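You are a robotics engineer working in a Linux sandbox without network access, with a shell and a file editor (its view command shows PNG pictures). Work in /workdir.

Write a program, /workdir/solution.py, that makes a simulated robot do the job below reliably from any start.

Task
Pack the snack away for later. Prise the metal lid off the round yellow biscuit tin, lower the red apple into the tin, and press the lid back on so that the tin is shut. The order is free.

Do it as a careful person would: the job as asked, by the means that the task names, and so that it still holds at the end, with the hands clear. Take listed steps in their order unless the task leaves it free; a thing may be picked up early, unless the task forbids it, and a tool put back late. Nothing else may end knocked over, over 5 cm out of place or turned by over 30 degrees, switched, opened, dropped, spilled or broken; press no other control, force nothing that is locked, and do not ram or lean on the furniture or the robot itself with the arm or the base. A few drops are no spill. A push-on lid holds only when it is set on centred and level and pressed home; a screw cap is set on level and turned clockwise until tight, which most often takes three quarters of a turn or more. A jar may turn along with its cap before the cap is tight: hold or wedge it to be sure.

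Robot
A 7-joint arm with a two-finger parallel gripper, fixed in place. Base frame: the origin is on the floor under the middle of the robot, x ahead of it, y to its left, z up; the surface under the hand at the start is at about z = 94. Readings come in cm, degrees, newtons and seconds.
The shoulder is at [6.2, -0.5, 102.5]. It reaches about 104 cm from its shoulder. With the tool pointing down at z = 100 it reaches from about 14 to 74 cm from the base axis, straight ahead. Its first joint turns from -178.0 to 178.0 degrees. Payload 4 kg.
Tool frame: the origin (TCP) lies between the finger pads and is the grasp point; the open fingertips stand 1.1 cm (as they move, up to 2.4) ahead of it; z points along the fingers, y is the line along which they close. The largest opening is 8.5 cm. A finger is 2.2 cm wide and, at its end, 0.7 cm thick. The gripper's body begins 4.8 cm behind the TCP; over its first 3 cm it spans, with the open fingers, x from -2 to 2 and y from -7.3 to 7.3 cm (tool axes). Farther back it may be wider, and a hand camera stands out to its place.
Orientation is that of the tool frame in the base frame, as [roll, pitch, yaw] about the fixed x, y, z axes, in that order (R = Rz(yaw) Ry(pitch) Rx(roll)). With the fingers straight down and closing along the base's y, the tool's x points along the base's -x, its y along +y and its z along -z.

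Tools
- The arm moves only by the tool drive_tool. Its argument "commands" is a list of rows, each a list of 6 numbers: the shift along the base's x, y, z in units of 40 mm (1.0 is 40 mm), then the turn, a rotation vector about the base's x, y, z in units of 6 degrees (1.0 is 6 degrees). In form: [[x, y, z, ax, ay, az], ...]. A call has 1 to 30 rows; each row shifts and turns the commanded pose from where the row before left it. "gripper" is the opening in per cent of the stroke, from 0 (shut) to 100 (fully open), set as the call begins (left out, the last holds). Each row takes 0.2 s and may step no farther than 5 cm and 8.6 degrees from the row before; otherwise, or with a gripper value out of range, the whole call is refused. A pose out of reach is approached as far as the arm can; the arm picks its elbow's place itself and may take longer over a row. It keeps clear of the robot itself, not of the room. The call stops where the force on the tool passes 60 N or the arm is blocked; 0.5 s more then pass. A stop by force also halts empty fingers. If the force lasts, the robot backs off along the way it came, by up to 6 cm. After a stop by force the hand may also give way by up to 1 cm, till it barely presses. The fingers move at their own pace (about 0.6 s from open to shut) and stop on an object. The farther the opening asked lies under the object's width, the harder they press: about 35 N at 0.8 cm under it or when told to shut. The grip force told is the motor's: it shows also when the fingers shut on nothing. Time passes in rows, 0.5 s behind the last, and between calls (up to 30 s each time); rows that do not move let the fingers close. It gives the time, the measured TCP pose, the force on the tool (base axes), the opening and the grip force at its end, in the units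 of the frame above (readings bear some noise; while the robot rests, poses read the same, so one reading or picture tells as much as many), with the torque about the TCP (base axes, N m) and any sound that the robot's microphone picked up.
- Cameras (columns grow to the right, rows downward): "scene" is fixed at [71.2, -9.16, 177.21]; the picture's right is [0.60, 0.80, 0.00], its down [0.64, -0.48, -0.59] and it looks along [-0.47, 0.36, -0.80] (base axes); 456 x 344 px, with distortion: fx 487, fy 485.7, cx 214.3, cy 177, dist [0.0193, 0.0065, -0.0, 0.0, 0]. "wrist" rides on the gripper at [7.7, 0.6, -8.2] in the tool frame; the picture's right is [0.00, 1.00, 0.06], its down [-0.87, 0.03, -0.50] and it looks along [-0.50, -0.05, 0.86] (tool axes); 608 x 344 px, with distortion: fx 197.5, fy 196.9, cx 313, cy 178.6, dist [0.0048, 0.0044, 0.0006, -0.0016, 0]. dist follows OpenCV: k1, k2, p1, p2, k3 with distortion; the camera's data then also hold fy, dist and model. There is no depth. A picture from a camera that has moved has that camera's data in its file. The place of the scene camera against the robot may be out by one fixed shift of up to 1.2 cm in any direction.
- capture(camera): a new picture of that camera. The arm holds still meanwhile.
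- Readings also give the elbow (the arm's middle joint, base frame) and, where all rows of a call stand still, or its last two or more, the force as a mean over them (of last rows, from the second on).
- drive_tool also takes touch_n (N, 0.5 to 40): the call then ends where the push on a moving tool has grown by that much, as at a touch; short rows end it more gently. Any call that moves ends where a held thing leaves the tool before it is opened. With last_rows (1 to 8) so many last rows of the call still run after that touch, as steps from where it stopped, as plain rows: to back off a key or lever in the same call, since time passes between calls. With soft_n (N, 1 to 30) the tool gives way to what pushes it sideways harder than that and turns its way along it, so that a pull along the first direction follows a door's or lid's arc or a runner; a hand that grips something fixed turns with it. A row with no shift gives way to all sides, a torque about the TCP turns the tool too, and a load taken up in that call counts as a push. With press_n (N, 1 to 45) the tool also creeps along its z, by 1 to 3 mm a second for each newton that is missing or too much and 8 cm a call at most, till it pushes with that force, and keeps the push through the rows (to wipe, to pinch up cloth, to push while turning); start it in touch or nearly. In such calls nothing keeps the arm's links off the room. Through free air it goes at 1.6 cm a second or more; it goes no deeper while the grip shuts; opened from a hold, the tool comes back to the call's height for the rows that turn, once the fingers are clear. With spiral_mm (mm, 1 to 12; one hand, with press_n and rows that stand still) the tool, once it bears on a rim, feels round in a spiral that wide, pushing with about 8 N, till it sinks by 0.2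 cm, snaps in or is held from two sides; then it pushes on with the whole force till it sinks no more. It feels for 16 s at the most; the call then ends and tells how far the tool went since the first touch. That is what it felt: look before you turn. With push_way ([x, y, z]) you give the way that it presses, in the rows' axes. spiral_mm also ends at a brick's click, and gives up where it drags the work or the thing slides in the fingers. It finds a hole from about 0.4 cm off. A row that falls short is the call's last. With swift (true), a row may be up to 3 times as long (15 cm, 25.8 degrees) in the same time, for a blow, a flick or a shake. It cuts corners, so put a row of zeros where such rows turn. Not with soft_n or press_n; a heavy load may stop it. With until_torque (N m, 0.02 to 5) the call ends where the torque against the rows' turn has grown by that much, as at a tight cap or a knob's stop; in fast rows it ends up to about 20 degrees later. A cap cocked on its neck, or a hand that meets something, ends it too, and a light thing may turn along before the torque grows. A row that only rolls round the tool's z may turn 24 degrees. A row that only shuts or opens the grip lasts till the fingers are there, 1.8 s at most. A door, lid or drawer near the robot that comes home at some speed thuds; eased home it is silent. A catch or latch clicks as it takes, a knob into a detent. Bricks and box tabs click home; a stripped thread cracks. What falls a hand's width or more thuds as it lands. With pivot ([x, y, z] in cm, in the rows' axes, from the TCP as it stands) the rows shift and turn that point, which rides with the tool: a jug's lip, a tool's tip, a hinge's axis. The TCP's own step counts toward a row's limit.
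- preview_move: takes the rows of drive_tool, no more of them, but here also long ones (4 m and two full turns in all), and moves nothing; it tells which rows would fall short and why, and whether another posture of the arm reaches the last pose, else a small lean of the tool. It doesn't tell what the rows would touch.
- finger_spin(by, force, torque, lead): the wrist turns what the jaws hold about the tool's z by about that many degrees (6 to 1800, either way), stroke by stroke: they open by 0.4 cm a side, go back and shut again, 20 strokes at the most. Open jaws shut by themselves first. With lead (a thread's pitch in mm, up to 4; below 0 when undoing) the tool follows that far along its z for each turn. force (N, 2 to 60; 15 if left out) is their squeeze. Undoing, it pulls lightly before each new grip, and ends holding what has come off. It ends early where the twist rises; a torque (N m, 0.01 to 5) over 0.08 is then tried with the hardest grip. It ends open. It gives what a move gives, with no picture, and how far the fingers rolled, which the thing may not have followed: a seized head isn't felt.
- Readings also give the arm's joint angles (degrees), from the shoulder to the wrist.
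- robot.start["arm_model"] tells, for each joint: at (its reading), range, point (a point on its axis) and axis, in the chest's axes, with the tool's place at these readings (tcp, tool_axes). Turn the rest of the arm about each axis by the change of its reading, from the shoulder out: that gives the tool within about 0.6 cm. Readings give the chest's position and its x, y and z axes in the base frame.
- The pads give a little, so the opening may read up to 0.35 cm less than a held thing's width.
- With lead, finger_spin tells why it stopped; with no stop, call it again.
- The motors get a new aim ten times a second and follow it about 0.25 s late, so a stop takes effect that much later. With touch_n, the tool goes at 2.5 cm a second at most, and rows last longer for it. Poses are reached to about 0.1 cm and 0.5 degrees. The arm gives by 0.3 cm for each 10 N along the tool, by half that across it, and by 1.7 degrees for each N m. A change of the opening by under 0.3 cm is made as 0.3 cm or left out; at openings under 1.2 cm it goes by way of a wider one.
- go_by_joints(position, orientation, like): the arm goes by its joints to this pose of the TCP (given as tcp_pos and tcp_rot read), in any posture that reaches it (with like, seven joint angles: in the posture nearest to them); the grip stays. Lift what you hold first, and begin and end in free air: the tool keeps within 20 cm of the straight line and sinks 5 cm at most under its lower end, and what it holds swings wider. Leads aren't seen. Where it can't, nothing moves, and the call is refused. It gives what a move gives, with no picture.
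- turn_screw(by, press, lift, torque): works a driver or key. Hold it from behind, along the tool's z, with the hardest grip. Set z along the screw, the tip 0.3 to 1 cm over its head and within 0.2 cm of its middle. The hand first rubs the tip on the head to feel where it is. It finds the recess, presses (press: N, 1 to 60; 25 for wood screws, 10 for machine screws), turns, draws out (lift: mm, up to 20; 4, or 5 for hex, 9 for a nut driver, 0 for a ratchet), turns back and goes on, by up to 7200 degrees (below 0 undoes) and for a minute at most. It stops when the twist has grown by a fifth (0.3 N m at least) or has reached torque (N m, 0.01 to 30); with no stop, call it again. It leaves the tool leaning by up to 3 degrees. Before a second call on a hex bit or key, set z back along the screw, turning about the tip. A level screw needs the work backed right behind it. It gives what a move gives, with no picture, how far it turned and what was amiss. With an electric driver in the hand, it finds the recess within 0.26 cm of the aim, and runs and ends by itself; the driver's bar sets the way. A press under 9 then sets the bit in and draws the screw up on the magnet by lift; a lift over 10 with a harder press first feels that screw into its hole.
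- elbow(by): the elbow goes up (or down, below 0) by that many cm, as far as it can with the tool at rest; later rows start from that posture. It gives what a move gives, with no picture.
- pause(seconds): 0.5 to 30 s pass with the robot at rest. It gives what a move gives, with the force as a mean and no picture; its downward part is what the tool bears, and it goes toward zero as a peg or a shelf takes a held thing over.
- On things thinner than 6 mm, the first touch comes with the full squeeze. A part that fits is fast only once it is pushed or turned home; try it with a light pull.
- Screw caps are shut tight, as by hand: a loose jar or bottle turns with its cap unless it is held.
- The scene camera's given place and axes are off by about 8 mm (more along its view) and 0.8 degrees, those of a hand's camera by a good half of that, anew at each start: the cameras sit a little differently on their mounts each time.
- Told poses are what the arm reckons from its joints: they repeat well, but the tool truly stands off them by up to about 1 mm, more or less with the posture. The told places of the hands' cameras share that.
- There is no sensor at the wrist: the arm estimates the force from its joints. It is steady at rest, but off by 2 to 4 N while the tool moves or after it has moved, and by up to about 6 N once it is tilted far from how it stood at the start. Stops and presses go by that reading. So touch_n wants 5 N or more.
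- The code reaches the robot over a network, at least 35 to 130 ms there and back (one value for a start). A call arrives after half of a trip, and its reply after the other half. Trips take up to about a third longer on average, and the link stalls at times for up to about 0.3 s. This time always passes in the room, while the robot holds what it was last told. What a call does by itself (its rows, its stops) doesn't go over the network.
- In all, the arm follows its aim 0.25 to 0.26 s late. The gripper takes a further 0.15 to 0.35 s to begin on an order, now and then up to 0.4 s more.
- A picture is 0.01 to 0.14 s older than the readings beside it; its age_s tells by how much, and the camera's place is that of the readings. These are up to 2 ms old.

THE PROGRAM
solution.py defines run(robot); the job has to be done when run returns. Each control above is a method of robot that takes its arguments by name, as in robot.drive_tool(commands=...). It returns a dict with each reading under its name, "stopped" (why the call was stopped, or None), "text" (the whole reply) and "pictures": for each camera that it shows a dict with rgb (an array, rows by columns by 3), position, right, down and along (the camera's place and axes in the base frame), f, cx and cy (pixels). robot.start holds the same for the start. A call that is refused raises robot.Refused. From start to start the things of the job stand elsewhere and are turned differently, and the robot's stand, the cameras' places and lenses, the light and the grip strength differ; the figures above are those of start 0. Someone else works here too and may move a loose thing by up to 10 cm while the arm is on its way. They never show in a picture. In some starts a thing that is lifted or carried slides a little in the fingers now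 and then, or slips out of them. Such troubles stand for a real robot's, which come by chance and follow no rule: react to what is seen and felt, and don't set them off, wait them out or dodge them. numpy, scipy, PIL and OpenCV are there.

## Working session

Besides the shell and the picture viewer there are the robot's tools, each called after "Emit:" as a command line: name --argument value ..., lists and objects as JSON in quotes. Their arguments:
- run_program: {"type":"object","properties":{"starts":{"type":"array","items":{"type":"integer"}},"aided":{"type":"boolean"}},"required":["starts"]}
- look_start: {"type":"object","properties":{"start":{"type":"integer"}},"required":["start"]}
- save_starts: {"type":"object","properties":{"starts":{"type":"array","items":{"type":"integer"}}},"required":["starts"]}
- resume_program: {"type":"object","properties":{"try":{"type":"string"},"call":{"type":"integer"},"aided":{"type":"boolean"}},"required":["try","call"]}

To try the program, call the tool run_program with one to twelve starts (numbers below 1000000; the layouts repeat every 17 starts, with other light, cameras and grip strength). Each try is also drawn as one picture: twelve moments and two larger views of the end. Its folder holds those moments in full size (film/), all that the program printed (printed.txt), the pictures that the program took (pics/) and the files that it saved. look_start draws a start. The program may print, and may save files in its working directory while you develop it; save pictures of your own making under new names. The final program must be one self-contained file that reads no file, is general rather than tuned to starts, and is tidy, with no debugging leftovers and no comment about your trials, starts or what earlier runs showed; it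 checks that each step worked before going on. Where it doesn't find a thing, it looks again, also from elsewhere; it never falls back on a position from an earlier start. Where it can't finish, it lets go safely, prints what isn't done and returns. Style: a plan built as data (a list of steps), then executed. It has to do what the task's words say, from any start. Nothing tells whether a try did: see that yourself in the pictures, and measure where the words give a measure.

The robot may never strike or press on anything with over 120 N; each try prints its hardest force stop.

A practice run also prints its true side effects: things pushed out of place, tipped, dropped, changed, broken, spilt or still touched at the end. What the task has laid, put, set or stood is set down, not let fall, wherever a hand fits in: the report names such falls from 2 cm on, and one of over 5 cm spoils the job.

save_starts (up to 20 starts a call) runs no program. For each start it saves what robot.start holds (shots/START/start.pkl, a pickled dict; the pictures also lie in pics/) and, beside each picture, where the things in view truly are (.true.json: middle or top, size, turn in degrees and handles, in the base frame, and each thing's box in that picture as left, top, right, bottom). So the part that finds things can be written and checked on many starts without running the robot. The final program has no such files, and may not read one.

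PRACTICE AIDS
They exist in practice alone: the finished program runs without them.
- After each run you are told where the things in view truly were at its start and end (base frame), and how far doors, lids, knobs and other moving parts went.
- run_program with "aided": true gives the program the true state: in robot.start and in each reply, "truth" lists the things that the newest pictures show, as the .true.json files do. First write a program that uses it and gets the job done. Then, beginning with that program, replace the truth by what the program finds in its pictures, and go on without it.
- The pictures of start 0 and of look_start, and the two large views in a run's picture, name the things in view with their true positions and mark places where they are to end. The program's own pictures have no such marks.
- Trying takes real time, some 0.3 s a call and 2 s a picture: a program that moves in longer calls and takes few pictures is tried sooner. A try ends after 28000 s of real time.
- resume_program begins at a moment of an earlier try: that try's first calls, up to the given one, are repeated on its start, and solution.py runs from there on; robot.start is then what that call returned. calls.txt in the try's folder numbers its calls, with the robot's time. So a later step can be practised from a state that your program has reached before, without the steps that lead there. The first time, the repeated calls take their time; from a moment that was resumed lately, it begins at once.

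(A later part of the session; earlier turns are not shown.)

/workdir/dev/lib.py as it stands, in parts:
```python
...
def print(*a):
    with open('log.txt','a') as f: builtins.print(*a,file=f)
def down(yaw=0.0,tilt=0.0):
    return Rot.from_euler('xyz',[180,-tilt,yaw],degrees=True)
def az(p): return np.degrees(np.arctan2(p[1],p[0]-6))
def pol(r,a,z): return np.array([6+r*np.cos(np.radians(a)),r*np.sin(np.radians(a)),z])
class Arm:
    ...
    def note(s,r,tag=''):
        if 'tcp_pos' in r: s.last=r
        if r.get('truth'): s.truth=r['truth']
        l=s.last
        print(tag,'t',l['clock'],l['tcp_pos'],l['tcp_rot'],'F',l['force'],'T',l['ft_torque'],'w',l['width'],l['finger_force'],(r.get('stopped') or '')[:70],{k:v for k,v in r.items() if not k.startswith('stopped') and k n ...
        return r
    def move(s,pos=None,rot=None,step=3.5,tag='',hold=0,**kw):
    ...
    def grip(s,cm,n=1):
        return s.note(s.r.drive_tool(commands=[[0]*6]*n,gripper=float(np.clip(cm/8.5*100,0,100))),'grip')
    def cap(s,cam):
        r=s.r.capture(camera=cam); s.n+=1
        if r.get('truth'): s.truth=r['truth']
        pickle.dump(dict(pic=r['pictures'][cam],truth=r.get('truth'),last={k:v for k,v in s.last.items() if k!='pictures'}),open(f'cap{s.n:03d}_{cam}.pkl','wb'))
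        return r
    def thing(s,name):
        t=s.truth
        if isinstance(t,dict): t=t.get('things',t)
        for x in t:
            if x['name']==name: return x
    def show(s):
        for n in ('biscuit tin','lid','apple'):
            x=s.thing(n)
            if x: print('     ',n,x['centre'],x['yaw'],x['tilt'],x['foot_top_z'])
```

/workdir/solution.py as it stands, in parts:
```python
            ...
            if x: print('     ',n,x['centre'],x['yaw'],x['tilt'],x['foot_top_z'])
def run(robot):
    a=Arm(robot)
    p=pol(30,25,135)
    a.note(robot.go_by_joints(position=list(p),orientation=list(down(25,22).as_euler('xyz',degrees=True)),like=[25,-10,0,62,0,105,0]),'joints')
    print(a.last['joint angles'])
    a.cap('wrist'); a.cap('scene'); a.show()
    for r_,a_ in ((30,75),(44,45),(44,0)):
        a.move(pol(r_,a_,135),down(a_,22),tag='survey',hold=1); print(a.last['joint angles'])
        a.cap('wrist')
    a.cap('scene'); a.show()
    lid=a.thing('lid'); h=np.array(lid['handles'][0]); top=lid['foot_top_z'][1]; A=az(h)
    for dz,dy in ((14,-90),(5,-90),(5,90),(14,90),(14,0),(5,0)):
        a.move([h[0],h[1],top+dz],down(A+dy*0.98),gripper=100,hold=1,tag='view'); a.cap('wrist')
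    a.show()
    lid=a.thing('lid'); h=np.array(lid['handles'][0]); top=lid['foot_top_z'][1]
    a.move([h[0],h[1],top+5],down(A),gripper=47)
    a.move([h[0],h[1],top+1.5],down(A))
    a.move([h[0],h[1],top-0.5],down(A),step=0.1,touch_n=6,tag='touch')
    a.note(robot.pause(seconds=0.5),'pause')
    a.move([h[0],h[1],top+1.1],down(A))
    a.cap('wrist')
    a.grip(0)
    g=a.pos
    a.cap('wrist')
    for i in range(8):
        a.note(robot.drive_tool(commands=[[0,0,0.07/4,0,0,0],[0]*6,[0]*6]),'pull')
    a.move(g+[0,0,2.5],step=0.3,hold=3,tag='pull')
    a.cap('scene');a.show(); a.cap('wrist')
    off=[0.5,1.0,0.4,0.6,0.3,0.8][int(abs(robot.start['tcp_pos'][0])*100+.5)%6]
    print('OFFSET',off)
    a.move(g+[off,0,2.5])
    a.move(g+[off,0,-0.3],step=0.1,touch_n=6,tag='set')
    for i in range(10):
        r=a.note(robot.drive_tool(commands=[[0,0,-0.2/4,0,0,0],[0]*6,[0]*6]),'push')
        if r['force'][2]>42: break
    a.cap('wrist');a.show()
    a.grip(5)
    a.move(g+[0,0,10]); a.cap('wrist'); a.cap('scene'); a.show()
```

View /workdir/dev/g.png

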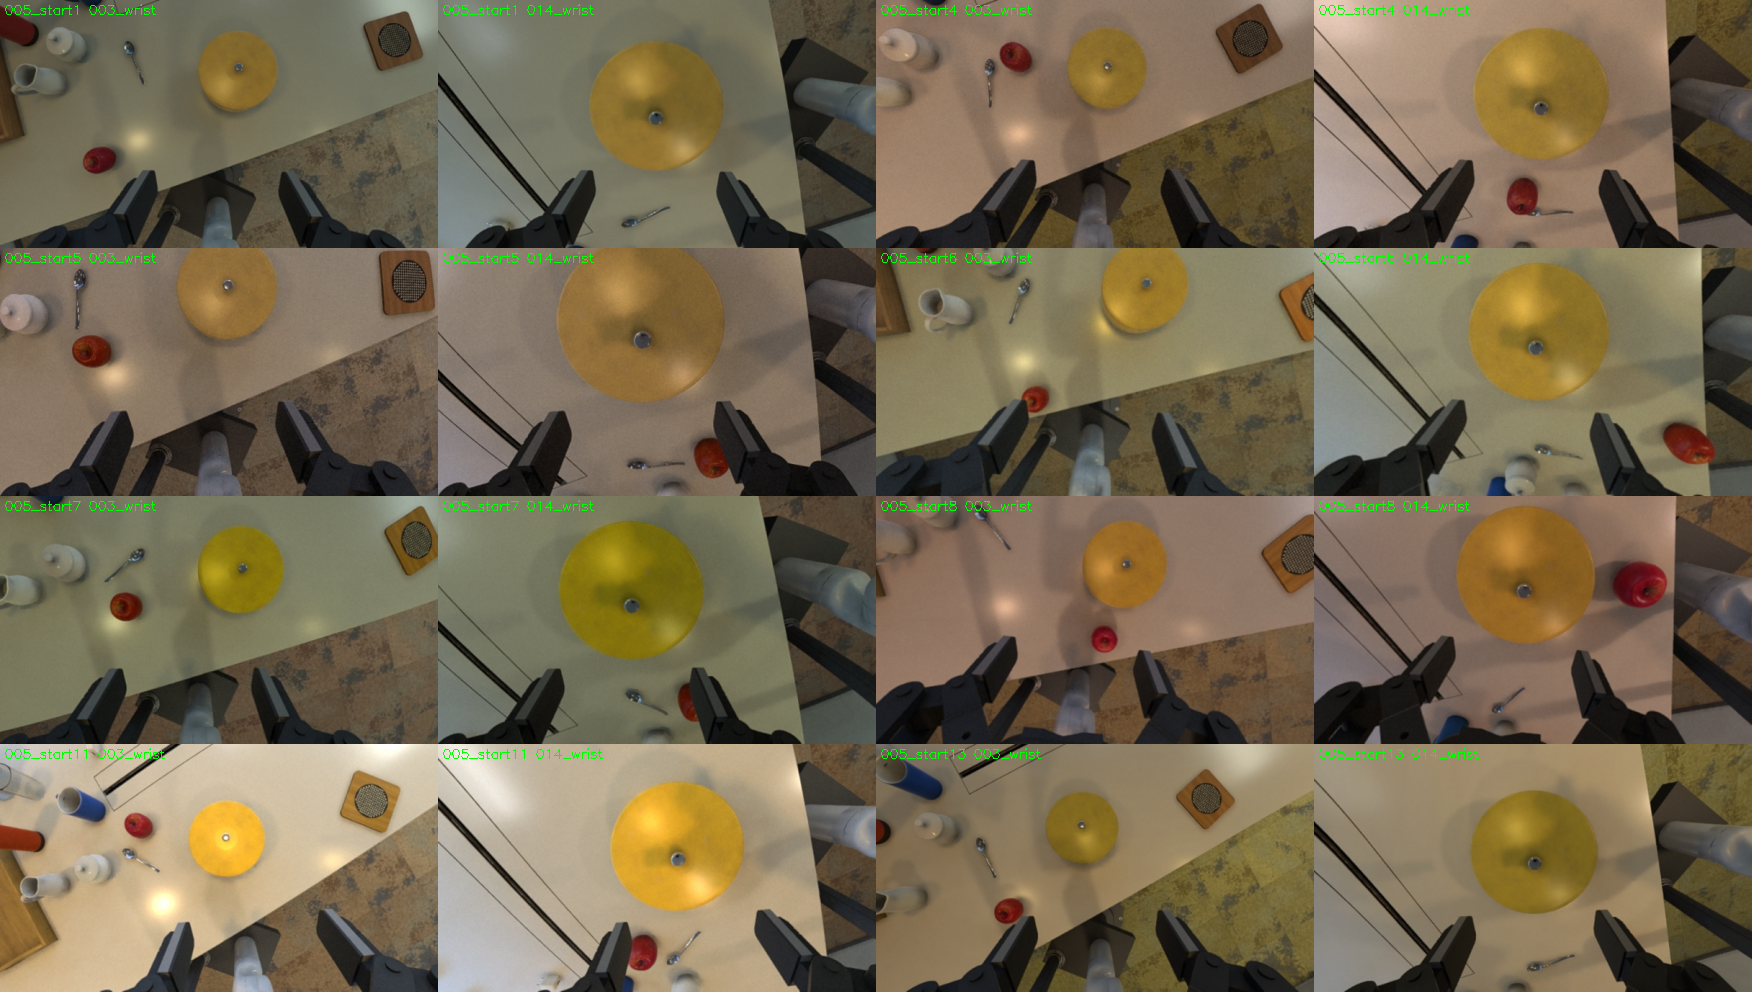

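```bash
cd /workdir; cat > dev/vis.py <<'E'
import cv2, numpy as np, pickle, glob
from scipy import ndimage
from scipy.optimize import least_squares
from scipy.spatial.transform import Rotation
np.set_printoptions(precision=2,suppress=True,linewidth=200)
class View:
    def __init__(self, picture, tcp=None, tool=None, mount=np.zeros(6)):
        self.rgb = np.asarray(picture["rgb"], np.float32)
        self.lens = np.array([[picture["f"], 0, picture["cx"]], [0, picture.get("fy", picture["f"]), picture["cy"]], [0, 0, 1.0]])
        self.dist = np.asarray(picture.get("dist", np.zeros(5)), float)
        self.told_eye = np.asarray(picture["position"], float)
        self.told_axes = np.array([picture["right"], picture["down"], picture["along"]], float)
        self.tcp, self.tool = tcp, tool
        self.correct(mount)
    def correct(self, mount):
        frame = Rotation.identity() if self.tool is None else self.tool
        self.eye = self.told_eye + frame.apply(mount[:3])
        self.axes = Rotation.from_rotvec(frame.apply(mount[3:]), degrees=True).apply(self.told_axes)
    def project(self, points):
        c = (np.asarray(points, float) - self.eye) @ self.axes.T
        depth = np.maximum(c[..., 2], 1e-3)
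        x, y = c[..., 0] / depth, c[..., 1] / depth
        k1, k2, p1, p2, k3 = self.dist
        r2 = np.minimum(x * x + y * y, 4.0)
        g = 1 + r2 * (k1 + r2 * (k2 + r2 * k3))
        u = self.lens[0, 0] * (x * g + 2 * p1 * x * y + p2 * (r2 + 2 * x * x)) + self.lens[0, 2]
        v = self.lens[1, 1] * (y * g + p1 * (r2 + 2 * y * y) + 2 * p2 * x * y) + self.lens[1, 2]
        return np.where((r2 < 4.0)[..., None], np.stack([u, v], -1), -1e3)
    def rays(self, pixels):
        xy = cv2.undistortPointsIter(np.asarray(pixels, float).reshape(-1, 1, 2), self.lens, self.dist, None, None, (cv2.TERM_CRITERIA_COUNT, 30, 0)).reshape(-1, 2)
        rays = np.c_[xy, np.ones(len(xy))] @ self.axes
        return rays / np.linalg.norm(rays, axis=1, keepdims=True)
    def on_plane(self, pixels, z):
        rays = self.rays(pixels)
        return self.eye + rays * ((z - self.eye[2]) / np.minimum(rays[:, 2:], -1e-3))
    def sample(self, image, pixels, outside=np.nan):
        return cv2.remap(np.asarray(image,np.float32), pixels.astype(np.float32), None, cv2.INTER_LINEAR, borderValue=(outside,)*3)
def load(run):
    out=[]
    for f in sorted(glob.glob(run+'/cap*.pkl')):
        d=pickle.load(open(f,'rb')); w='wrist' in f
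        v=View(d['pic'],np.array(d['last']['tcp_pos']),Rotation.from_euler('xyz',d['last']['tcp_rot'],degrees=True) if w else None)
        v.truth={t['name']:t for t in d['truth'] or []}; v.wrist=w; v.width=d['last']['width']; v.file=f; v.tag=d.get('tag')
        out.append(v)
    return out
def yellowness(rgb):
    warm=(rgb[...,0]+rgb[...,1])/2
    return (warm-rgb[...,2])/(warm+12)
def ring(c,r,n=180,slope=(0,0)):
    a=np.arange(n)*2*np.pi/n
    x,y=r*np.cos(a),r*np.sin(a)
    return np.asarray(c)+Rotation.from_rotvec([slope[0],slope[1],0],degrees=True).apply(np.c_[x,y,0*x])
def outline(v,img,c,r,reach,slope=(0,0),least=0.1):
    p=v.project(ring(c,r,slope=slope)); t=np.roll(p,-1,0)-np.roll(p,1,0); n=np.c_[t[:,1],-t[:,0]]; n/=np.linalg.norm(n,axis=1,keepdims=True)+1e-9
    n*=np.sign(((v.project(ring(c,r*1.02,slope=slope))-p)*n).sum(1))[:,None]
    s=np.arange(-reach-4,reach+4.01,0.25); t=np.c_[-n[:,1],n[:,0]]
    px=p[:,None]+s[None,:,None]*n[:,None]
    prof=np.mean([v.sample(img,px+k*t[:,None]) for k in (-1.5,-.5,.5,1.5)],0)
    val=v.sample(v.rgb.max(2),px)
    g=-ndimage.gaussian_filter1d(np.nan_to_num(prof),4,axis=1,order=1,mode='nearest')*4*3.5
    k=g[:,16:-16].argmax(1)+16; i=np.arange(len(p))
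    a,b,cc=g[i,k-1],g[i,k],g[i,k+1]
    ok=np.isfinite(prof).all(1)&(b>least)&(b>=a)&(b>=cc)&(val[i,k+14]>0.45*val[i,k-14])
    off=s[k]+0.25*0.5*(a-cc)/np.minimum(a-2*b+cc,-1e-9)
    return (p+off[:,None]*n)[ok]
def miss(v,px,c,r):
    P=v.on_plane(px,c[2]); return (np.linalg.norm(P[:,:2]-c[:2],axis=1)-r)*v.lens[0,0]/np.linalg.norm(P-v.eye,axis=1)
E
cat > dev/cal.py <<'E'
import sys; sys.path.insert(0,'dev')
from vis import *
for run in sorted(glob.glob('runs/00[45]_*')):
    V=[v for v in load(run) if v.wrist]
    t=V[5].truth['lid']; c0=np.r_[t['centre'][:2],t['foot_top_z'][1]-1.9]
    for sel in ([4,5,6,7,8,9],[0,3,4,7,9]):
        vs=[V[i] for i in sel]
        x=np.r_[c0,10.1,np.zeros(6)]
        for reach in (12,3):
            for v in vs: v.correct(x[4:])
            E=[outline(v,yellowness(v.rgb),x[:3],x[3],reach) for v in vs]
            def f(x):
                o=[]
                for v,e in zip(vs,E): v.correct(x[4:]); o.append(miss(v,e,x[:3],x[3]))
                return np.concatenate(o+[x[4:7]/0.4,x[7:]/0.5])
            s=least_squares(f,x,loss='soft_l1',f_scale=0.3); x=s.x
        r=f(x)
        ex=[]
        for v in V[10:13]:
            v.correct(x[4:]); c=x[:3]+[0,0,2.5*(v is V[12])]
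            for reach in (10,3):
                e=outline(v,yellowness(v.rgb),c,x[3],reach); c=least_squares(lambda c:miss(v,e,c,x[3]),c,loss='soft_l1',f_scale=.3).x
            ex.append(c-x[:3])
        print(run[-7:],x[:3]-c0,'R %.2f'%x[3],x[4:],'rms %.2f'%(np.median(abs(r))*1.48),min(len(e) for e in E),*ex)
E
python3 dev/cal.py
```

```text
_start2 [-0.05 -0.02  0.68] R 9.90 [-0.34  0.05 -0.02 -0.17 -0.57  0.04] rms 0.19 161 [-0.02  0.01 -0.  ] [-0.02  0.03  0.02] [-0.02  0.03  2.52]
_start2 [-0.06 -0.02  0.11] R 9.94 [-0.38  0.06  0.46 -0.15 -0.47  0.02] rms 0.18 159 [-0.05 -0.    0.02] [-0.04  0.02  0.05] [-0.04  0.02  2.55]
_start3 [ 0.04 -0.06 -0.54] R 9.87 [ 0.08  0.54 -0.08 -0.34  0.07  0.13] rms 0.20 163 [ 0.03 -0.01 -0.03] [ 0.01  0.06 -0.03] [-0.05  0.03  2.54]
_start3 [ 0.04 -0.04  0.08] R 9.90 [ 0.09  0.58 -0.76 -0.34  0.09  0.45] rms 0.19 163 [ 0.02 -0.02 -0.01] [ 0.01  0.05 -0.01] [-0.05  0.03  2.56]
_start1 [-0.05 -0.02  1.07] R 9.92 [ 0.02 -0.11 -1.43 -0.3  -0.01  0.02] rms 0.19 160 [ 0.02  0.02 -0.03] [ 0.01 -0.01  0.01] [0.03 0.03 2.55]
_start1 [-0.05 -0.03  0.04] R 9.98 [ 0.04 -0.07 -0.52 -0.27  0.    0.18] rms 0.23 162 [0.01 0.02 0.02] [-0.01 -0.01  0.05] [0.01 0.02 2.6 ]
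start11 [ 0.08 -0.03  1.47] R 9.93 [-0.24 -0.29 -0.97 -0.    0.48 -0.08] rms 0.24 161 [-0.04 -0.02  0.03] [-0.07  0.08 -0.04] [-0.03  0.1   2.52]
start11 [ 0.07 -0.03  0.22] R 9.96 [-0.26 -0.3   0.21  0.01  0.56 -0.25] rms 0.21 135 [-0.05 -0.05  0.05] [-0.08  0.06 -0.02] [-0.04  0.08  2.54]
start13 [-0.01  0.04 -0.33] R 9.90 [ 0.02 -0.04 -0.05 -0.04  0.2   0.37] rms 0.17 161 [-0.01  0.   -0.02] [ 0.02 -0.03 -0.02] [ 0.02 -0.03  2.57]
start13 [-0.    0.03 -0.38] R 9.94 [ 0.1   0.01 -0.04  0.19  0.06 -0.02] rms 0.20 123 [ 0.   -0.01  0.01] [ 0.04 -0.04 -0.  ] [ 0.04 -0.03  2.59]
_start4 [0.02 0.05 0.71] R 9.89 [-0.39 -0.46 -0.12 -0.42 -0.38  0.04] rms 0.29 162 [-0.02 -0.01 -0.01] [-0.01 -0.03 -0.  ] [ 0.03 -0.05  2.52]
_start4 [-0.    0.03  0.13] R 9.95 [-0.45 -0.43  0.32 -0.37 -0.21  0.09] rms 0.23 149 [-0.04 -0.    0.04] [-0.03 -0.03  0.05] [ 0.01 -0.05  2.58]
_start5 [-0.06 -0.03  0.56] R 9.90 [ 0.27 -0.05 -0.57  0.45  0.19 -0.11] rms 0.25 130 [-0.01  0.   -0.02] [-0.03  0.01 -0.  ] [-0.05  0.02  2.55]
_start5 [-0.07 -0.05 -0.07] R 9.94 [0.38 0.03 0.04 0.58 0.01 0.01] rms 0.24 131 [ 0.03  0.01 -0.  ] [0.01 0.01 0.02] [-0.01  0.02  2.56]
_start6 [ 0.04 -0.07  0.18] R 9.90 [ 0.06 -0.12 -0.12  0.03  0.82  0.03] rms 0.23 153 [-0.01 -0.01 -0.  ] [-0.03  0.06 -0.06] [-0.02  0.    2.49]
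_start6 [ 0.03 -0.07 -0.03] R 9.96 [ 0.11 -0.09 -0.01  0.08  0.79  0.05] rms 0.26 133 [-0.   -0.01  0.04] [-0.02  0.05 -0.02] [-0.01 -0.    2.53]
_start7 [-0.01 -0.02  1.01] R 9.89 [ 0.22  0.09 -0.9  -0.64 -0.59 -0.14] rms 0.21 162 [ 0.01 -0.01 -0.02] [ 0.    0.03 -0.01] [0.01 0.07 2.53]
_start7 [-0.02 -0.03  0.18] R 9.94 [ 0.17  0.12 -0.19 -0.67 -0.45  0.11] rms 0.17 163 [-0.01 -0.01  0.02] [-0.02  0.03  0.03] [-0.02  0.08  2.57]
_start8 [-0.04 -0.08  1.27] R 9.91 [ 0.43  0.04 -1.75 -0.12  0.4  -0.06] rms 0.21 138 [-0.01 -0.01 -0.01] [-0.02  0.07 -0.04] [-0.01  0.11  2.46]
_start8 [-0.04 -0.09 -0.24] R 9.96 [ 0.53  0.07 -0.32 -0.02  0.26 -0.18] rms 0.26 136 [-0.   -0.    0.03] [-0.    0.08  0.  ] [0.   0.12 2.5 ]
```

```bash
cd /workdir; cat > dev/free.py <<'E'
import sys; sys.path.insert(0,'dev')
from vis import *
CELL=0.5
X,Y=np.meshgrid(np.arange(-15,85,CELL),np.arange(-35,80,CELL),indexing='ij')
def busy(v):
    L=np.log(v.rgb+25)
    d=cv2.GaussianBlur(L,(0,0),1.2)-cv2.GaussianBlur(L,(0,0),2.4)
    e=np.sqrt((d**2).mean(2))
    return e
def clear(v,z):
    e=busy(v); noise=np.percentile(e,30)
    thr=max(0.011,5.0*noise)
    val=cv2.GaussianBlur(v.rgb.max(2),(0,0),1.2)
    ok=(e<thr)&(val>0.4*np.median(val[e<thr]))
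    m=v.sample(cv2.erode(ok.astype('f4'),np.ones((2,2))),v.project(np.dstack([X,Y,X*0+z])),0)>0.9
    core=ndimage.distance_transform_edt(m)*CELL>5
    return m,core,(ndimage.distance_transform_edt(~core)*CELL<=5),noise
ims=[]
for run in sorted(glob.glob('runs/00[45]_*')):
    V=[v for v in load(run) if v.wrist][:4]
    z=V[0].truth['biscuit tin']['foot_top_z'][0]; c=V[0].truth['biscuit tin']['centre']
    C=[clear(v,z) for v in V]
    free=np.any([c_[2] for c_ in C],0)&(np.hypot(X-c[0],Y-c[1])>10)
    room=ndimage.distance_transform_edt(free)*CELL
    r=np.hypot(X-6,Y); room2=room*((r>22)&(r<60)&(np.hypot(X-c[0],Y-c[1])>20))
    k=np.unravel_index(room2.argmax(),X.shape)
    print(run,[round(float(c_[3]),4) for c_ in C],X[k],Y[k],room[k])
    im=np.nan_to_num(np.nanmedian([v.sample(v.rgb,v.project(np.dstack([X,Y,X*0+z]))) for v in V[:1]],0))[:,:,::-1].astype('u1').copy()
    im2=(np.dstack([c_[0] for c_ in C[:3]])*255).astype('u1')
    im[free]=im[free]*0.6+[0,90,0]; im[room2>12]=[255,0,0]
    cv2.circle(im,(int(k[1]),int(k[0])),20,(0,0,255),1)
    ims.append(np.hstack([im,im2]))
ims+=[ims[0]*0]*2
cv2.imwrite('dev/g.png',np.vstack([np.hstack(ims[i*4:i*4+4]) for i in range(3)]))
E
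python3 -W ignore dev/free.py
```

```text
runs/004_start2 [0.0024, 0.0026, 0.0023, 0.0025] 13.5 40.0 16.98528775146303
runs/004_start3 [0.0031, 0.0026, 0.0027, 0.0031] -0.5 50.5 15.074813431681335
runs/005_start1 [0.0018, 0.0018, 0.0016, 0.0019] 65.0 -7.5 14.773286702694158
runs/005_start11 [0.0021, 0.0022, 0.002, 0.0021] 0.5 48.0 18.12456896039186
runs/005_start13 [0.0017, 0.0015, 0.0014, 0.0016] -12.5 57.0 15.305227865013967
runs/005_start4 [0.003, 0.0029, 0.0027, 0.0033] 2.5 49.5 17.334935823359714
runs/005_start5 [0.0036, 0.0031, 0.0028, 0.0036] 6.5 48.5 17.029386365926403
runs/005_start6 [0.0031, 0.003, 0.0026, 0.0033] -1.5 59.0 16.62077013859466
runs/005_start7 [0.0024, 0.0022, 0.0021, 0.0025] 64.0 -14.5 16.80029761641144
runs/005_start8 [0.0024, 0.0024, 0.0023, 0.0026] 2.0 48.0 15.402921800749363
```

View /workdir/dev/g.png

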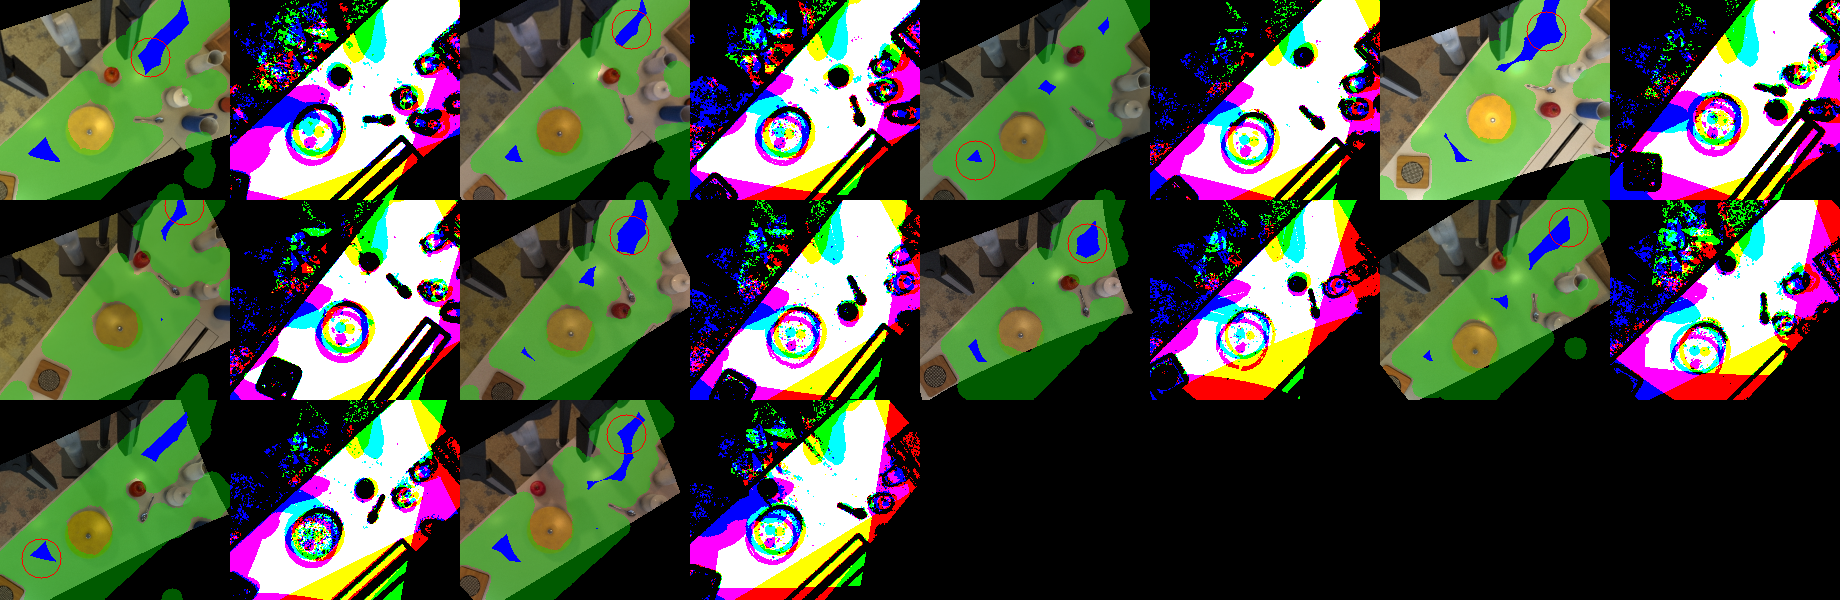

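```bash
cd /workdir; python3 - <<'E'
l=open('dev/lib.py').read()
l=l.replace("def cap(s,cam):","def cap(s,cam,tag=''):").replace("dict(pic=","dict(tag=tag,pic=").replace("""'wb'))
        return r""","""'wb'))
        print('CAP',s.n,cam,tag); s.show()
        return r""")
open('dev/lib.py','w').write(l)
v=open('dev/vis.py').read()
f=open('dev/free.py').read(); f=f[f.index('CELL='):f.index('ims=[]')]
body='''
def run(robot):
    a=Arm(robot)
    def see(tag):
        r=a.cap('wrist',tag); return View(r['pictures']['wrist'],a.pos,a.rot)
    a.note(robot.go_by_joints(position=list(pol(30,25,135)),orientation=list(down(25,22).as_euler('xyz',degrees=True)),like=[25,-10,0,62,0,105,0]),'joints')
    V=[see('survey')]
    for r_,a_ in ((34,75),(44,5)):
        a.move(pol(r_,a_,135),down(a_,22),tag='survey',hold=1); V.append(see('survey'))
    lid=a.thing('lid'); h=np.array(lid['handles'][0]); top=lid['foot_top_z'][1]; A=az(h); z=top-10.5
    free=np.any([clear(v,z)[2] for v in V],0)&(np.hypot(X-h[0],Y-h[1])>10)&(np.hypot(X,Y)>24)
    room=ndimage.distance_transform_edt(free)*CELL
    r=np.hypot(X-6,Y); room=np.minimum(room,15)*((r>22)&(r<58))-0.02*np.hypot(X-h[0],Y-h[1])
    k=np.unravel_index(room.argmax(),X.shape); S=np.array([X[k],Y[k]]); print('SPOT',S,room[k])
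    for dz,dy in ((14,-88),(10,88),(14,0)):
        a.move([h[0],h[1],top+dz],down(A+dy),gripper=100,hold=1,tag='view'); see('lid')
    lid=a.thing('lid'); h=np.array(lid['handles'][0])
    a.move([h[0],h[1],top+2],down(A),gripper=47)
    a.move([h[0],h[1],top-0.5],down(A),step=0.1,touch_n=6,tag='touch')
    a.move(a.pos+[0,0,0.45])
    a.grip(0); g=a.pos; see('gripped')
    a.move(g+[0,0,2.5],step=0.5,tag='pull')
    a.move(g+[0,0,7],tag='pull',hold=3); see('lifted'); a.cap('scene','lifted')
    a.move([*S,g[2]+7],down(az(S)),step=2.5); see('carried')
    a.move([*S,g[2]-7.15+1.2],step=2)
    a.move([*S,g[2]-7.15-1],step=0.1,touch_n=6,tag='park'); see('parked held')
    a.grip(4.5); g2=a.pos
    a.move(g2+[0,0,3]); a.move(g2+[0,0,14],gripper=100); see('parked')
    a.move([h[0],h[1],top+13],down(A)); see('open'); a.cap('scene','open')
    a.move(a.pos+down(A).apply([-6,0,-3])); see('open')
    p=np.array(a.thing('apple')['centre']); B=az(p)
    a.move([p[0],p[1],z+22],down(B)); see('apple')
    p=np.array(a.thing('apple')['centre'])
    t=np.array(a.thing('biscuit tin')['centre']); d=t-p
    C=np.degrees(np.arctan2(d[1],d[0])); C=B+(C-B+90)%180-90
    a.move([p[0],p[1],z+11],down(C)); see('apple')
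    p=np.array(a.thing('apple')['centre'])
    a.move([p[0],p[1],z+9],down(C))
    a.move([p[0],p[1],z+3.6],step=.4,touch_n=6,tag='down'); see('apple around')
    a.grip(0,2); see('apple gripped')
    a.move(a.pos+[0,0,12],step=2,hold=3,tag='lift'); see('apple lifted')
    a.move([t[0],t[1],top+13],down(A),step=2.5); see('apple over'); a.cap('scene','apple over')
    t=np.array(a.thing('biscuit tin')['centre'])
    a.move([t[0],t[1],z+14])
    a.move([t[0],t[1],z+6],step=1)
    a.move([t[0],t[1],z+3.1],step=0.1,touch_n=6,tag='set'); see('apple set')
    a.grip(8.5)
    a.move([t[0],t[1],top+13],step=2); see('apple in'); a.cap('scene','apple in')
    t=np.array(a.thing('biscuit tin')['centre'])
    a.move([*S,g2[2]+14],down(az(S))); see('parked')
    h=np.array(a.thing('lid')['handles'][0])
    a.move([h[0],h[1],g2[2]+2],gripper=47)
    a.move([h[0],h[1],g2[2]+0.05],step=.5)
    a.grip(0); see('regripped')
    a.move([h[0],h[1],g[2]+9],step=2); see('lifted')
    side=down(A).apply([0,1,0]); side*=np.sign(side@(h-t))
    a.move(np.r_[t[:2],g[2]+9]+side*16,down(A),step=2.5); see('beside')
    a.move([t[0],t[1],g[2]+3],down(A),step=2.5); see('hover'); a.cap('scene','hover')
    t=np.array(a.thing('biscuit tin')['centre']); l=np.array(a.thing('lid')['centre'])
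    a.move(a.pos+np.r_[(t-l)[:2],-0.7])
    a.move(a.pos+[0,0,-2.9],step=0.1,touch_n=6,tag='seat')
    r=a.note(robot.drive_tool(commands=[[0]*6]*6,press_n=25),'press'); print(r['text'])
    see('pressed')
    a.grip(4.5); a.move(a.pos+[0,0,5]); a.grip(0)
    a.move([t[0],t[1],top+3.4]); a.move(a.pos+[0,0,-2],step=.1,touch_n=6,tag='knob')
    r=a.note(robot.drive_tool(commands=[[0]*6]*8,press_n=45),'press'); print(r['text'])
    a.move(a.pos+[0,0,5]); a.move([t[0],t[1],top+14],down(A),gripper=100); see('shut')
'''
open('solution.py','w').write(l+v+f+body)
E
```

```text
(no output)
```

Emit:
run_program --starts '[5,8,9,10,11,12,14,15,16]' --aided true

```text
start 5: the program ran to its end; ended at 171 s after 94 calls; force stops 0; side effects: none; picture: runs/006_start5/film.png
truly, at the start (base frame, cm): biscuit tin middle [49.6, 15.4, 99.0], turned -52.0 degrees; apple middle [26.6, 38.8, 98.0], turned 114.0 degrees; lid middle [49.6, 15.4, 103.5], turned -52.0 degrees; teaspoon middle [36.2, 47.1, 95.5], turned 12.0 degrees; sugar bowl lid middle [28.9, 55.9, 102.3], turned -4.0 degrees; sugar bowl middle [28.9, 55.9, 98.0], turned -4.0 degrees
truly, at the end (base frame, cm): biscuit tin middle [49.6, 15.4, 99.0], turned -52.0 degrees; apple middle [26.6, 38.8, 98.0], turned 114.0 degrees; teaspoon middle [36.2, 47.1, 95.5], turned 12.0 degrees; near cable flap middle [74.5, 37.9, 94.5], turned to -0.0 degrees (shut 0.0, open 100.0); lid middle [18.5, 40.2, 99.6], turned -17.0 degrees
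truly, parts that move: near cable flap turns from 0 (shut) to 100 (open) degrees: -0 at the start, -0 to -0 on the way, -0 at the end; far cable flap turns from 0 (shut) to 100 (open) degrees: -0 at the start, -0 to -0 on the way, -0 at the end

start 8: the program ran to its end; ended at 117 s after 83 calls; force stops 0; side effects: none; picture: runs/006_start8/film.png
truly, at the start (base frame, cm): biscuit tin middle [48.5, 10.8, 99.1], turned -44.0 degrees; apple middle [30.2, 4.6, 98.2], turned -80.0 degrees; lid middle [48.5, 10.8, 103.7], turned -44.0 degrees; teaspoon middle [40.2, 46.2, 95.6], turned 69.0 degrees; sugar bowl lid middle [36.9, 58.8, 102.5], turned -30.0 degrees; sugar bowl middle [36.9, 58.8, 98.1], turned -30.0 degrees; milk jug middle [22.8, 64.6, 99.9], turned -169.0 degrees; blue mug middle [52.7, 65.1, 99.6], turned 51.0 degrees
truly, at the end (base frame, cm): biscuit tin middle [48.5, 10.8, 99.1], turned -44.0 degrees; lid middle [48.5, 10.8, 103.6], turned -44.0 degrees
truly, parts that move: near cable flap turns from 0 (shut) to 100 (open) degrees: -0 at the start, -0 to -0 on the way, -0 at the end

start 9: the program crashed; ended at 175 s after 80 calls; force stops 0; side effects: none; picture: runs/006_start9/film.png
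truly, at the start (base frame, cm): biscuit tin middle [52.3, 8.6, 98.3], turned -38.0 degrees; apple middle [25.1, 34.2, 97.4], turned -129.0 degrees; lid middle [52.3, 8.6, 102.9], turned -38.0 degrees
truly, at the end (base frame, cm): biscuit tin middle [52.3, 8.6, 98.3], turned -38.0 degrees; apple middle [52.3, 8.6, 97.8], turned 109.0 degrees; teaspoon middle [48.0, 40.8, 94.8], turned -12.0 degrees
truly, parts that move: near cable flap turns from 0 (shut) to 100 (open) degrees: -0 at the start, -0 to -0 on the way, -0 at the end
Traceback (most recent call last):
  File "solution.py", line 189, in run
    t=np.array(a.thing('biscuit tin')['centre']); l=np.array(a.thing('lid')['centre'])
                                                             ~~~~~~~~~~~~~~^^^^^^^^^^
TypeError: 'NoneType' object is not subscriptable

start 10: the program ran to its end; ended at 119 s after 83 calls; force stops 0; side effects: none; picture: runs/006_start10/film.png
truly, at the start (base frame, cm): biscuit tin middle [49.2, 15.0, 97.7], turned -51.0 degrees; apple middle [28.0, 20.5, 96.7], turned 11.0 degrees; lid middle [49.2, 15.0, 102.2], turned -51.0 degrees; teaspoon middle [40.7, 43.3, 94.2], turned 48.0 degrees; sugar bowl lid middle [35.6, 57.1, 101.0], turned -31.0 degrees; sugar bowl middle [35.6, 57.1, 96.7], turned -31.0 degrees
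truly, at the end (base frame, cm): biscuit tin middle [49.2, 14.9, 97.7], turned -51.0 degrees; lid middle [49.2, 14.9, 102.2], turned -51.0 degrees; teaspoon middle [40.7, 43.3, 94.2], turned 48.0 degrees; near cable flap middle [74.7, 38.1, 93.2], turned to -0.0 degrees (shut 0.0, open 100.0)
truly, parts that move: near cable flap turns from 0 (shut) to 100 (open) degrees: -0 at the start, -0 to -0 on the way, -0 at the end; far cable flap turns from 0 (shut) to 100 (open) degrees: -0 at the start, -0 to -0 on the way, -0 at the end

start 11: the program ran to its end; ended at 167 s after 94 calls; force stops 0; side effects: none; picture: runs/006_start11/film.png
truly, at the start (base frame, cm): biscuit tin middle [43.3, 20.3, 97.9], turned -51.0 degrees; apple middle [39.3, 47.6, 97.0], turned 56.0 degrees; lid middle [43.3, 20.3, 102.5], turned -51.0 degrees; bamboo trivet middle [70.8, -17.7, 94.1], turned -2.0 degrees
truly, at the end (base frame, cm): biscuit tin middle [43.3, 20.4, 97.9], turned -51.0 degrees; apple middle [39.3, 47.6, 97.0], turned 56.0 degrees; teaspoon middle [29.0, 44.8, 94.4], turned 79.0 degrees; near cable flap middle [66.6, 44.0, 93.4], turned to -0.0 degrees (shut 0.0, open 100.0); lid middle [13.9, 39.0, 95.4], turned -24.0 degrees
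truly, parts that move: near cable flap turns from 0 (shut) to 100 (open) degrees: -0 at the start, -0 to -0 on the way, -0 at the end; far cable flap turns from 0 (shut) to 100 (open) degrees: -0 at the start, -0 to -0 on the way, -0 at the end

start 12: the program ran to its end; ended at 175 s after 94 calls; force stops 0; side effects: none; picture: runs/006_start12/film.png
truly, at the start (base frame, cm): biscuit tin middle [48.8, 10.3, 98.8], turned -37.0 degrees; apple middle [32.6, 31.1, 97.8], turned -42.0 degrees; lid middle [48.8, 10.3, 103.3], turned -37.0 degrees; teaspoon middle [44.6, 45.1, 95.3], turned 55.0 degrees; sugar bowl lid middle [41.8, 58.6, 102.1], turned -43.0 degrees; sugar bowl middle [41.8, 58.6, 97.8], turned -43.0 degrees; milk jug middle [20.7, 64.7, 99.5], turned 114.0 degrees; blue mug middle [52.7, 59.5, 99.3], turned 116.0 degrees; flask cup middle [48.5, 73.9, 116.8], turned -27.0 degrees
truly, at the end (base frame, cm): biscuit tin middle [48.8, 10.3, 98.8], turned -37.0 degrees; apple middle [32.7, 31.1, 97.8], turned -42.0 degrees; near cable flap middle [77.2, 30.2, 94.3], turned to -0.0 degrees (shut 0.0, open 100.0); teaspoon middle [44.6, 45.1, 95.3], turned 55.0 degrees
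truly, parts that move: near cable flap turns from 0 (shut) to 100 (open) degrees: -0 at the start, -0 to -0 on the way, -0 at the end; far cable flap turns from 0 (shut) to 100 (open) degrees: -0 at the start, -0 to -0 on the way, -0 at the end

start 14: the program ran to its end; ended at 121 s after 83 calls; force stops 0; side effects: none; picture: runs/006_start14/film.png
truly, at the start (base frame, cm): biscuit tin middle [52.2, 10.5, 99.0], turned -46.0 degrees; apple middle [25.1, 23.9, 98.1], turned -167.0 degrees; lid middle [52.2, 10.5, 103.6], turned -46.0 degrees
truly, at the end (base frame, cm): biscuit tin middle [52.2, 10.5, 99.0], turned -46.0 degrees; lid middle [52.2, 10.5, 103.6], turned -47.0 degrees; teaspoon middle [46.2, 37.9, 95.5], turned 53.0 degrees; near cable flap middle [79.4, 27.9, 94.5], turned to -0.0 degrees (shut 0.0, open 100.0)
truly, parts that move: near cable flap turns from 0 (shut) to 100 (open) degrees: -0 at the start, -0 to -0 on the way, -0 at the end

start 15: the program ran to its end; ended at 190 s after 95 calls; force stops 0; side effects: none; picture: runs/006_start15/film.png
truly, at the start (base frame, cm): biscuit tin middle [51.1, 16.7, 98.1], turned -25.0 degrees; apple middle [11.6, 26.3, 97.2], turned -150.0 degrees; lid middle [51.1, 16.7, 102.7], turned -25.0 degrees; teaspoon middle [35.8, 40.6, 94.6], turned 14.0 degrees; sugar bowl lid middle [32.9, 56.2, 101.5], turned -86.0 degrees; sugar bowl middle [32.9, 56.2, 97.1], turned -86.0 degrees
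truly, at the end (base frame, cm): biscuit tin middle [51.1, 16.6, 98.1], turned -25.0 degrees; apple middle [51.1, 16.7, 97.6], turned 64.0 degrees; teaspoon middle [35.9, 40.6, 94.6], turned 14.0 degrees; near cable flap middle [74.1, 40.4, 93.6], turned to -0.0 degrees (shut 0.0, open 100.0)
truly, parts that move: near cable flap turns from 0 (shut) to 100 (open) degrees: -0 at the start, -0 to -0 on the way, -0 at the end; far cable flap turns from 0 (shut) to 100 (open) degrees: -0 at the start, -0 to -0 on the way, -0 at the end

start 16: the program ran to its end; ended at 115 s after 84 calls; force stops 0; side effects: none; picture: runs/006_start16/film.png
truly, at the start (base frame, cm): biscuit tin middle [45.0, 16.4, 98.5], turned -43.0 degrees; apple middle [42.1, 39.7, 97.5], turned 5.0 degrees; teaspoon middle [28.3, 42.3, 94.9], turned 86.0 degrees; sugar bowl lid middle [28.2, 59.7, 101.8], turned -3.0 degrees; milk jug middle [8.2, 59.7, 99.2], turned 129.0 degrees; lid middle [45.0, 16.4, 103.0], turned -43.0 degrees; sugar bowl middle [28.2, 59.7, 97.5], turned -3.0 degrees
truly, at the end (base frame, cm): biscuit tin middle [45.0, 16.4, 98.5], turned -43.0 degrees; apple middle [42.1, 39.7, 97.5], turned 5.0 degrees; lid middle [45.0, 16.4, 103.0], turned -46.0 degrees; teaspoon middle [28.3, 42.3, 94.9], turned 86.0 degrees; near cable flap middle [69.5, 40.8, 94.0], turned to -0.0 degrees (shut 0.0, open 100.0)
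truly, parts that move: near cable flap turns from 0 (shut) to 100 (open) degrees: -0 at the start, -0 to -0 on the way, -0 at the end; far cable flap turns from 0 (shut) to 100 (open) degrees: -0 at the start, -0 to -0 on the way, -0 at the end
```

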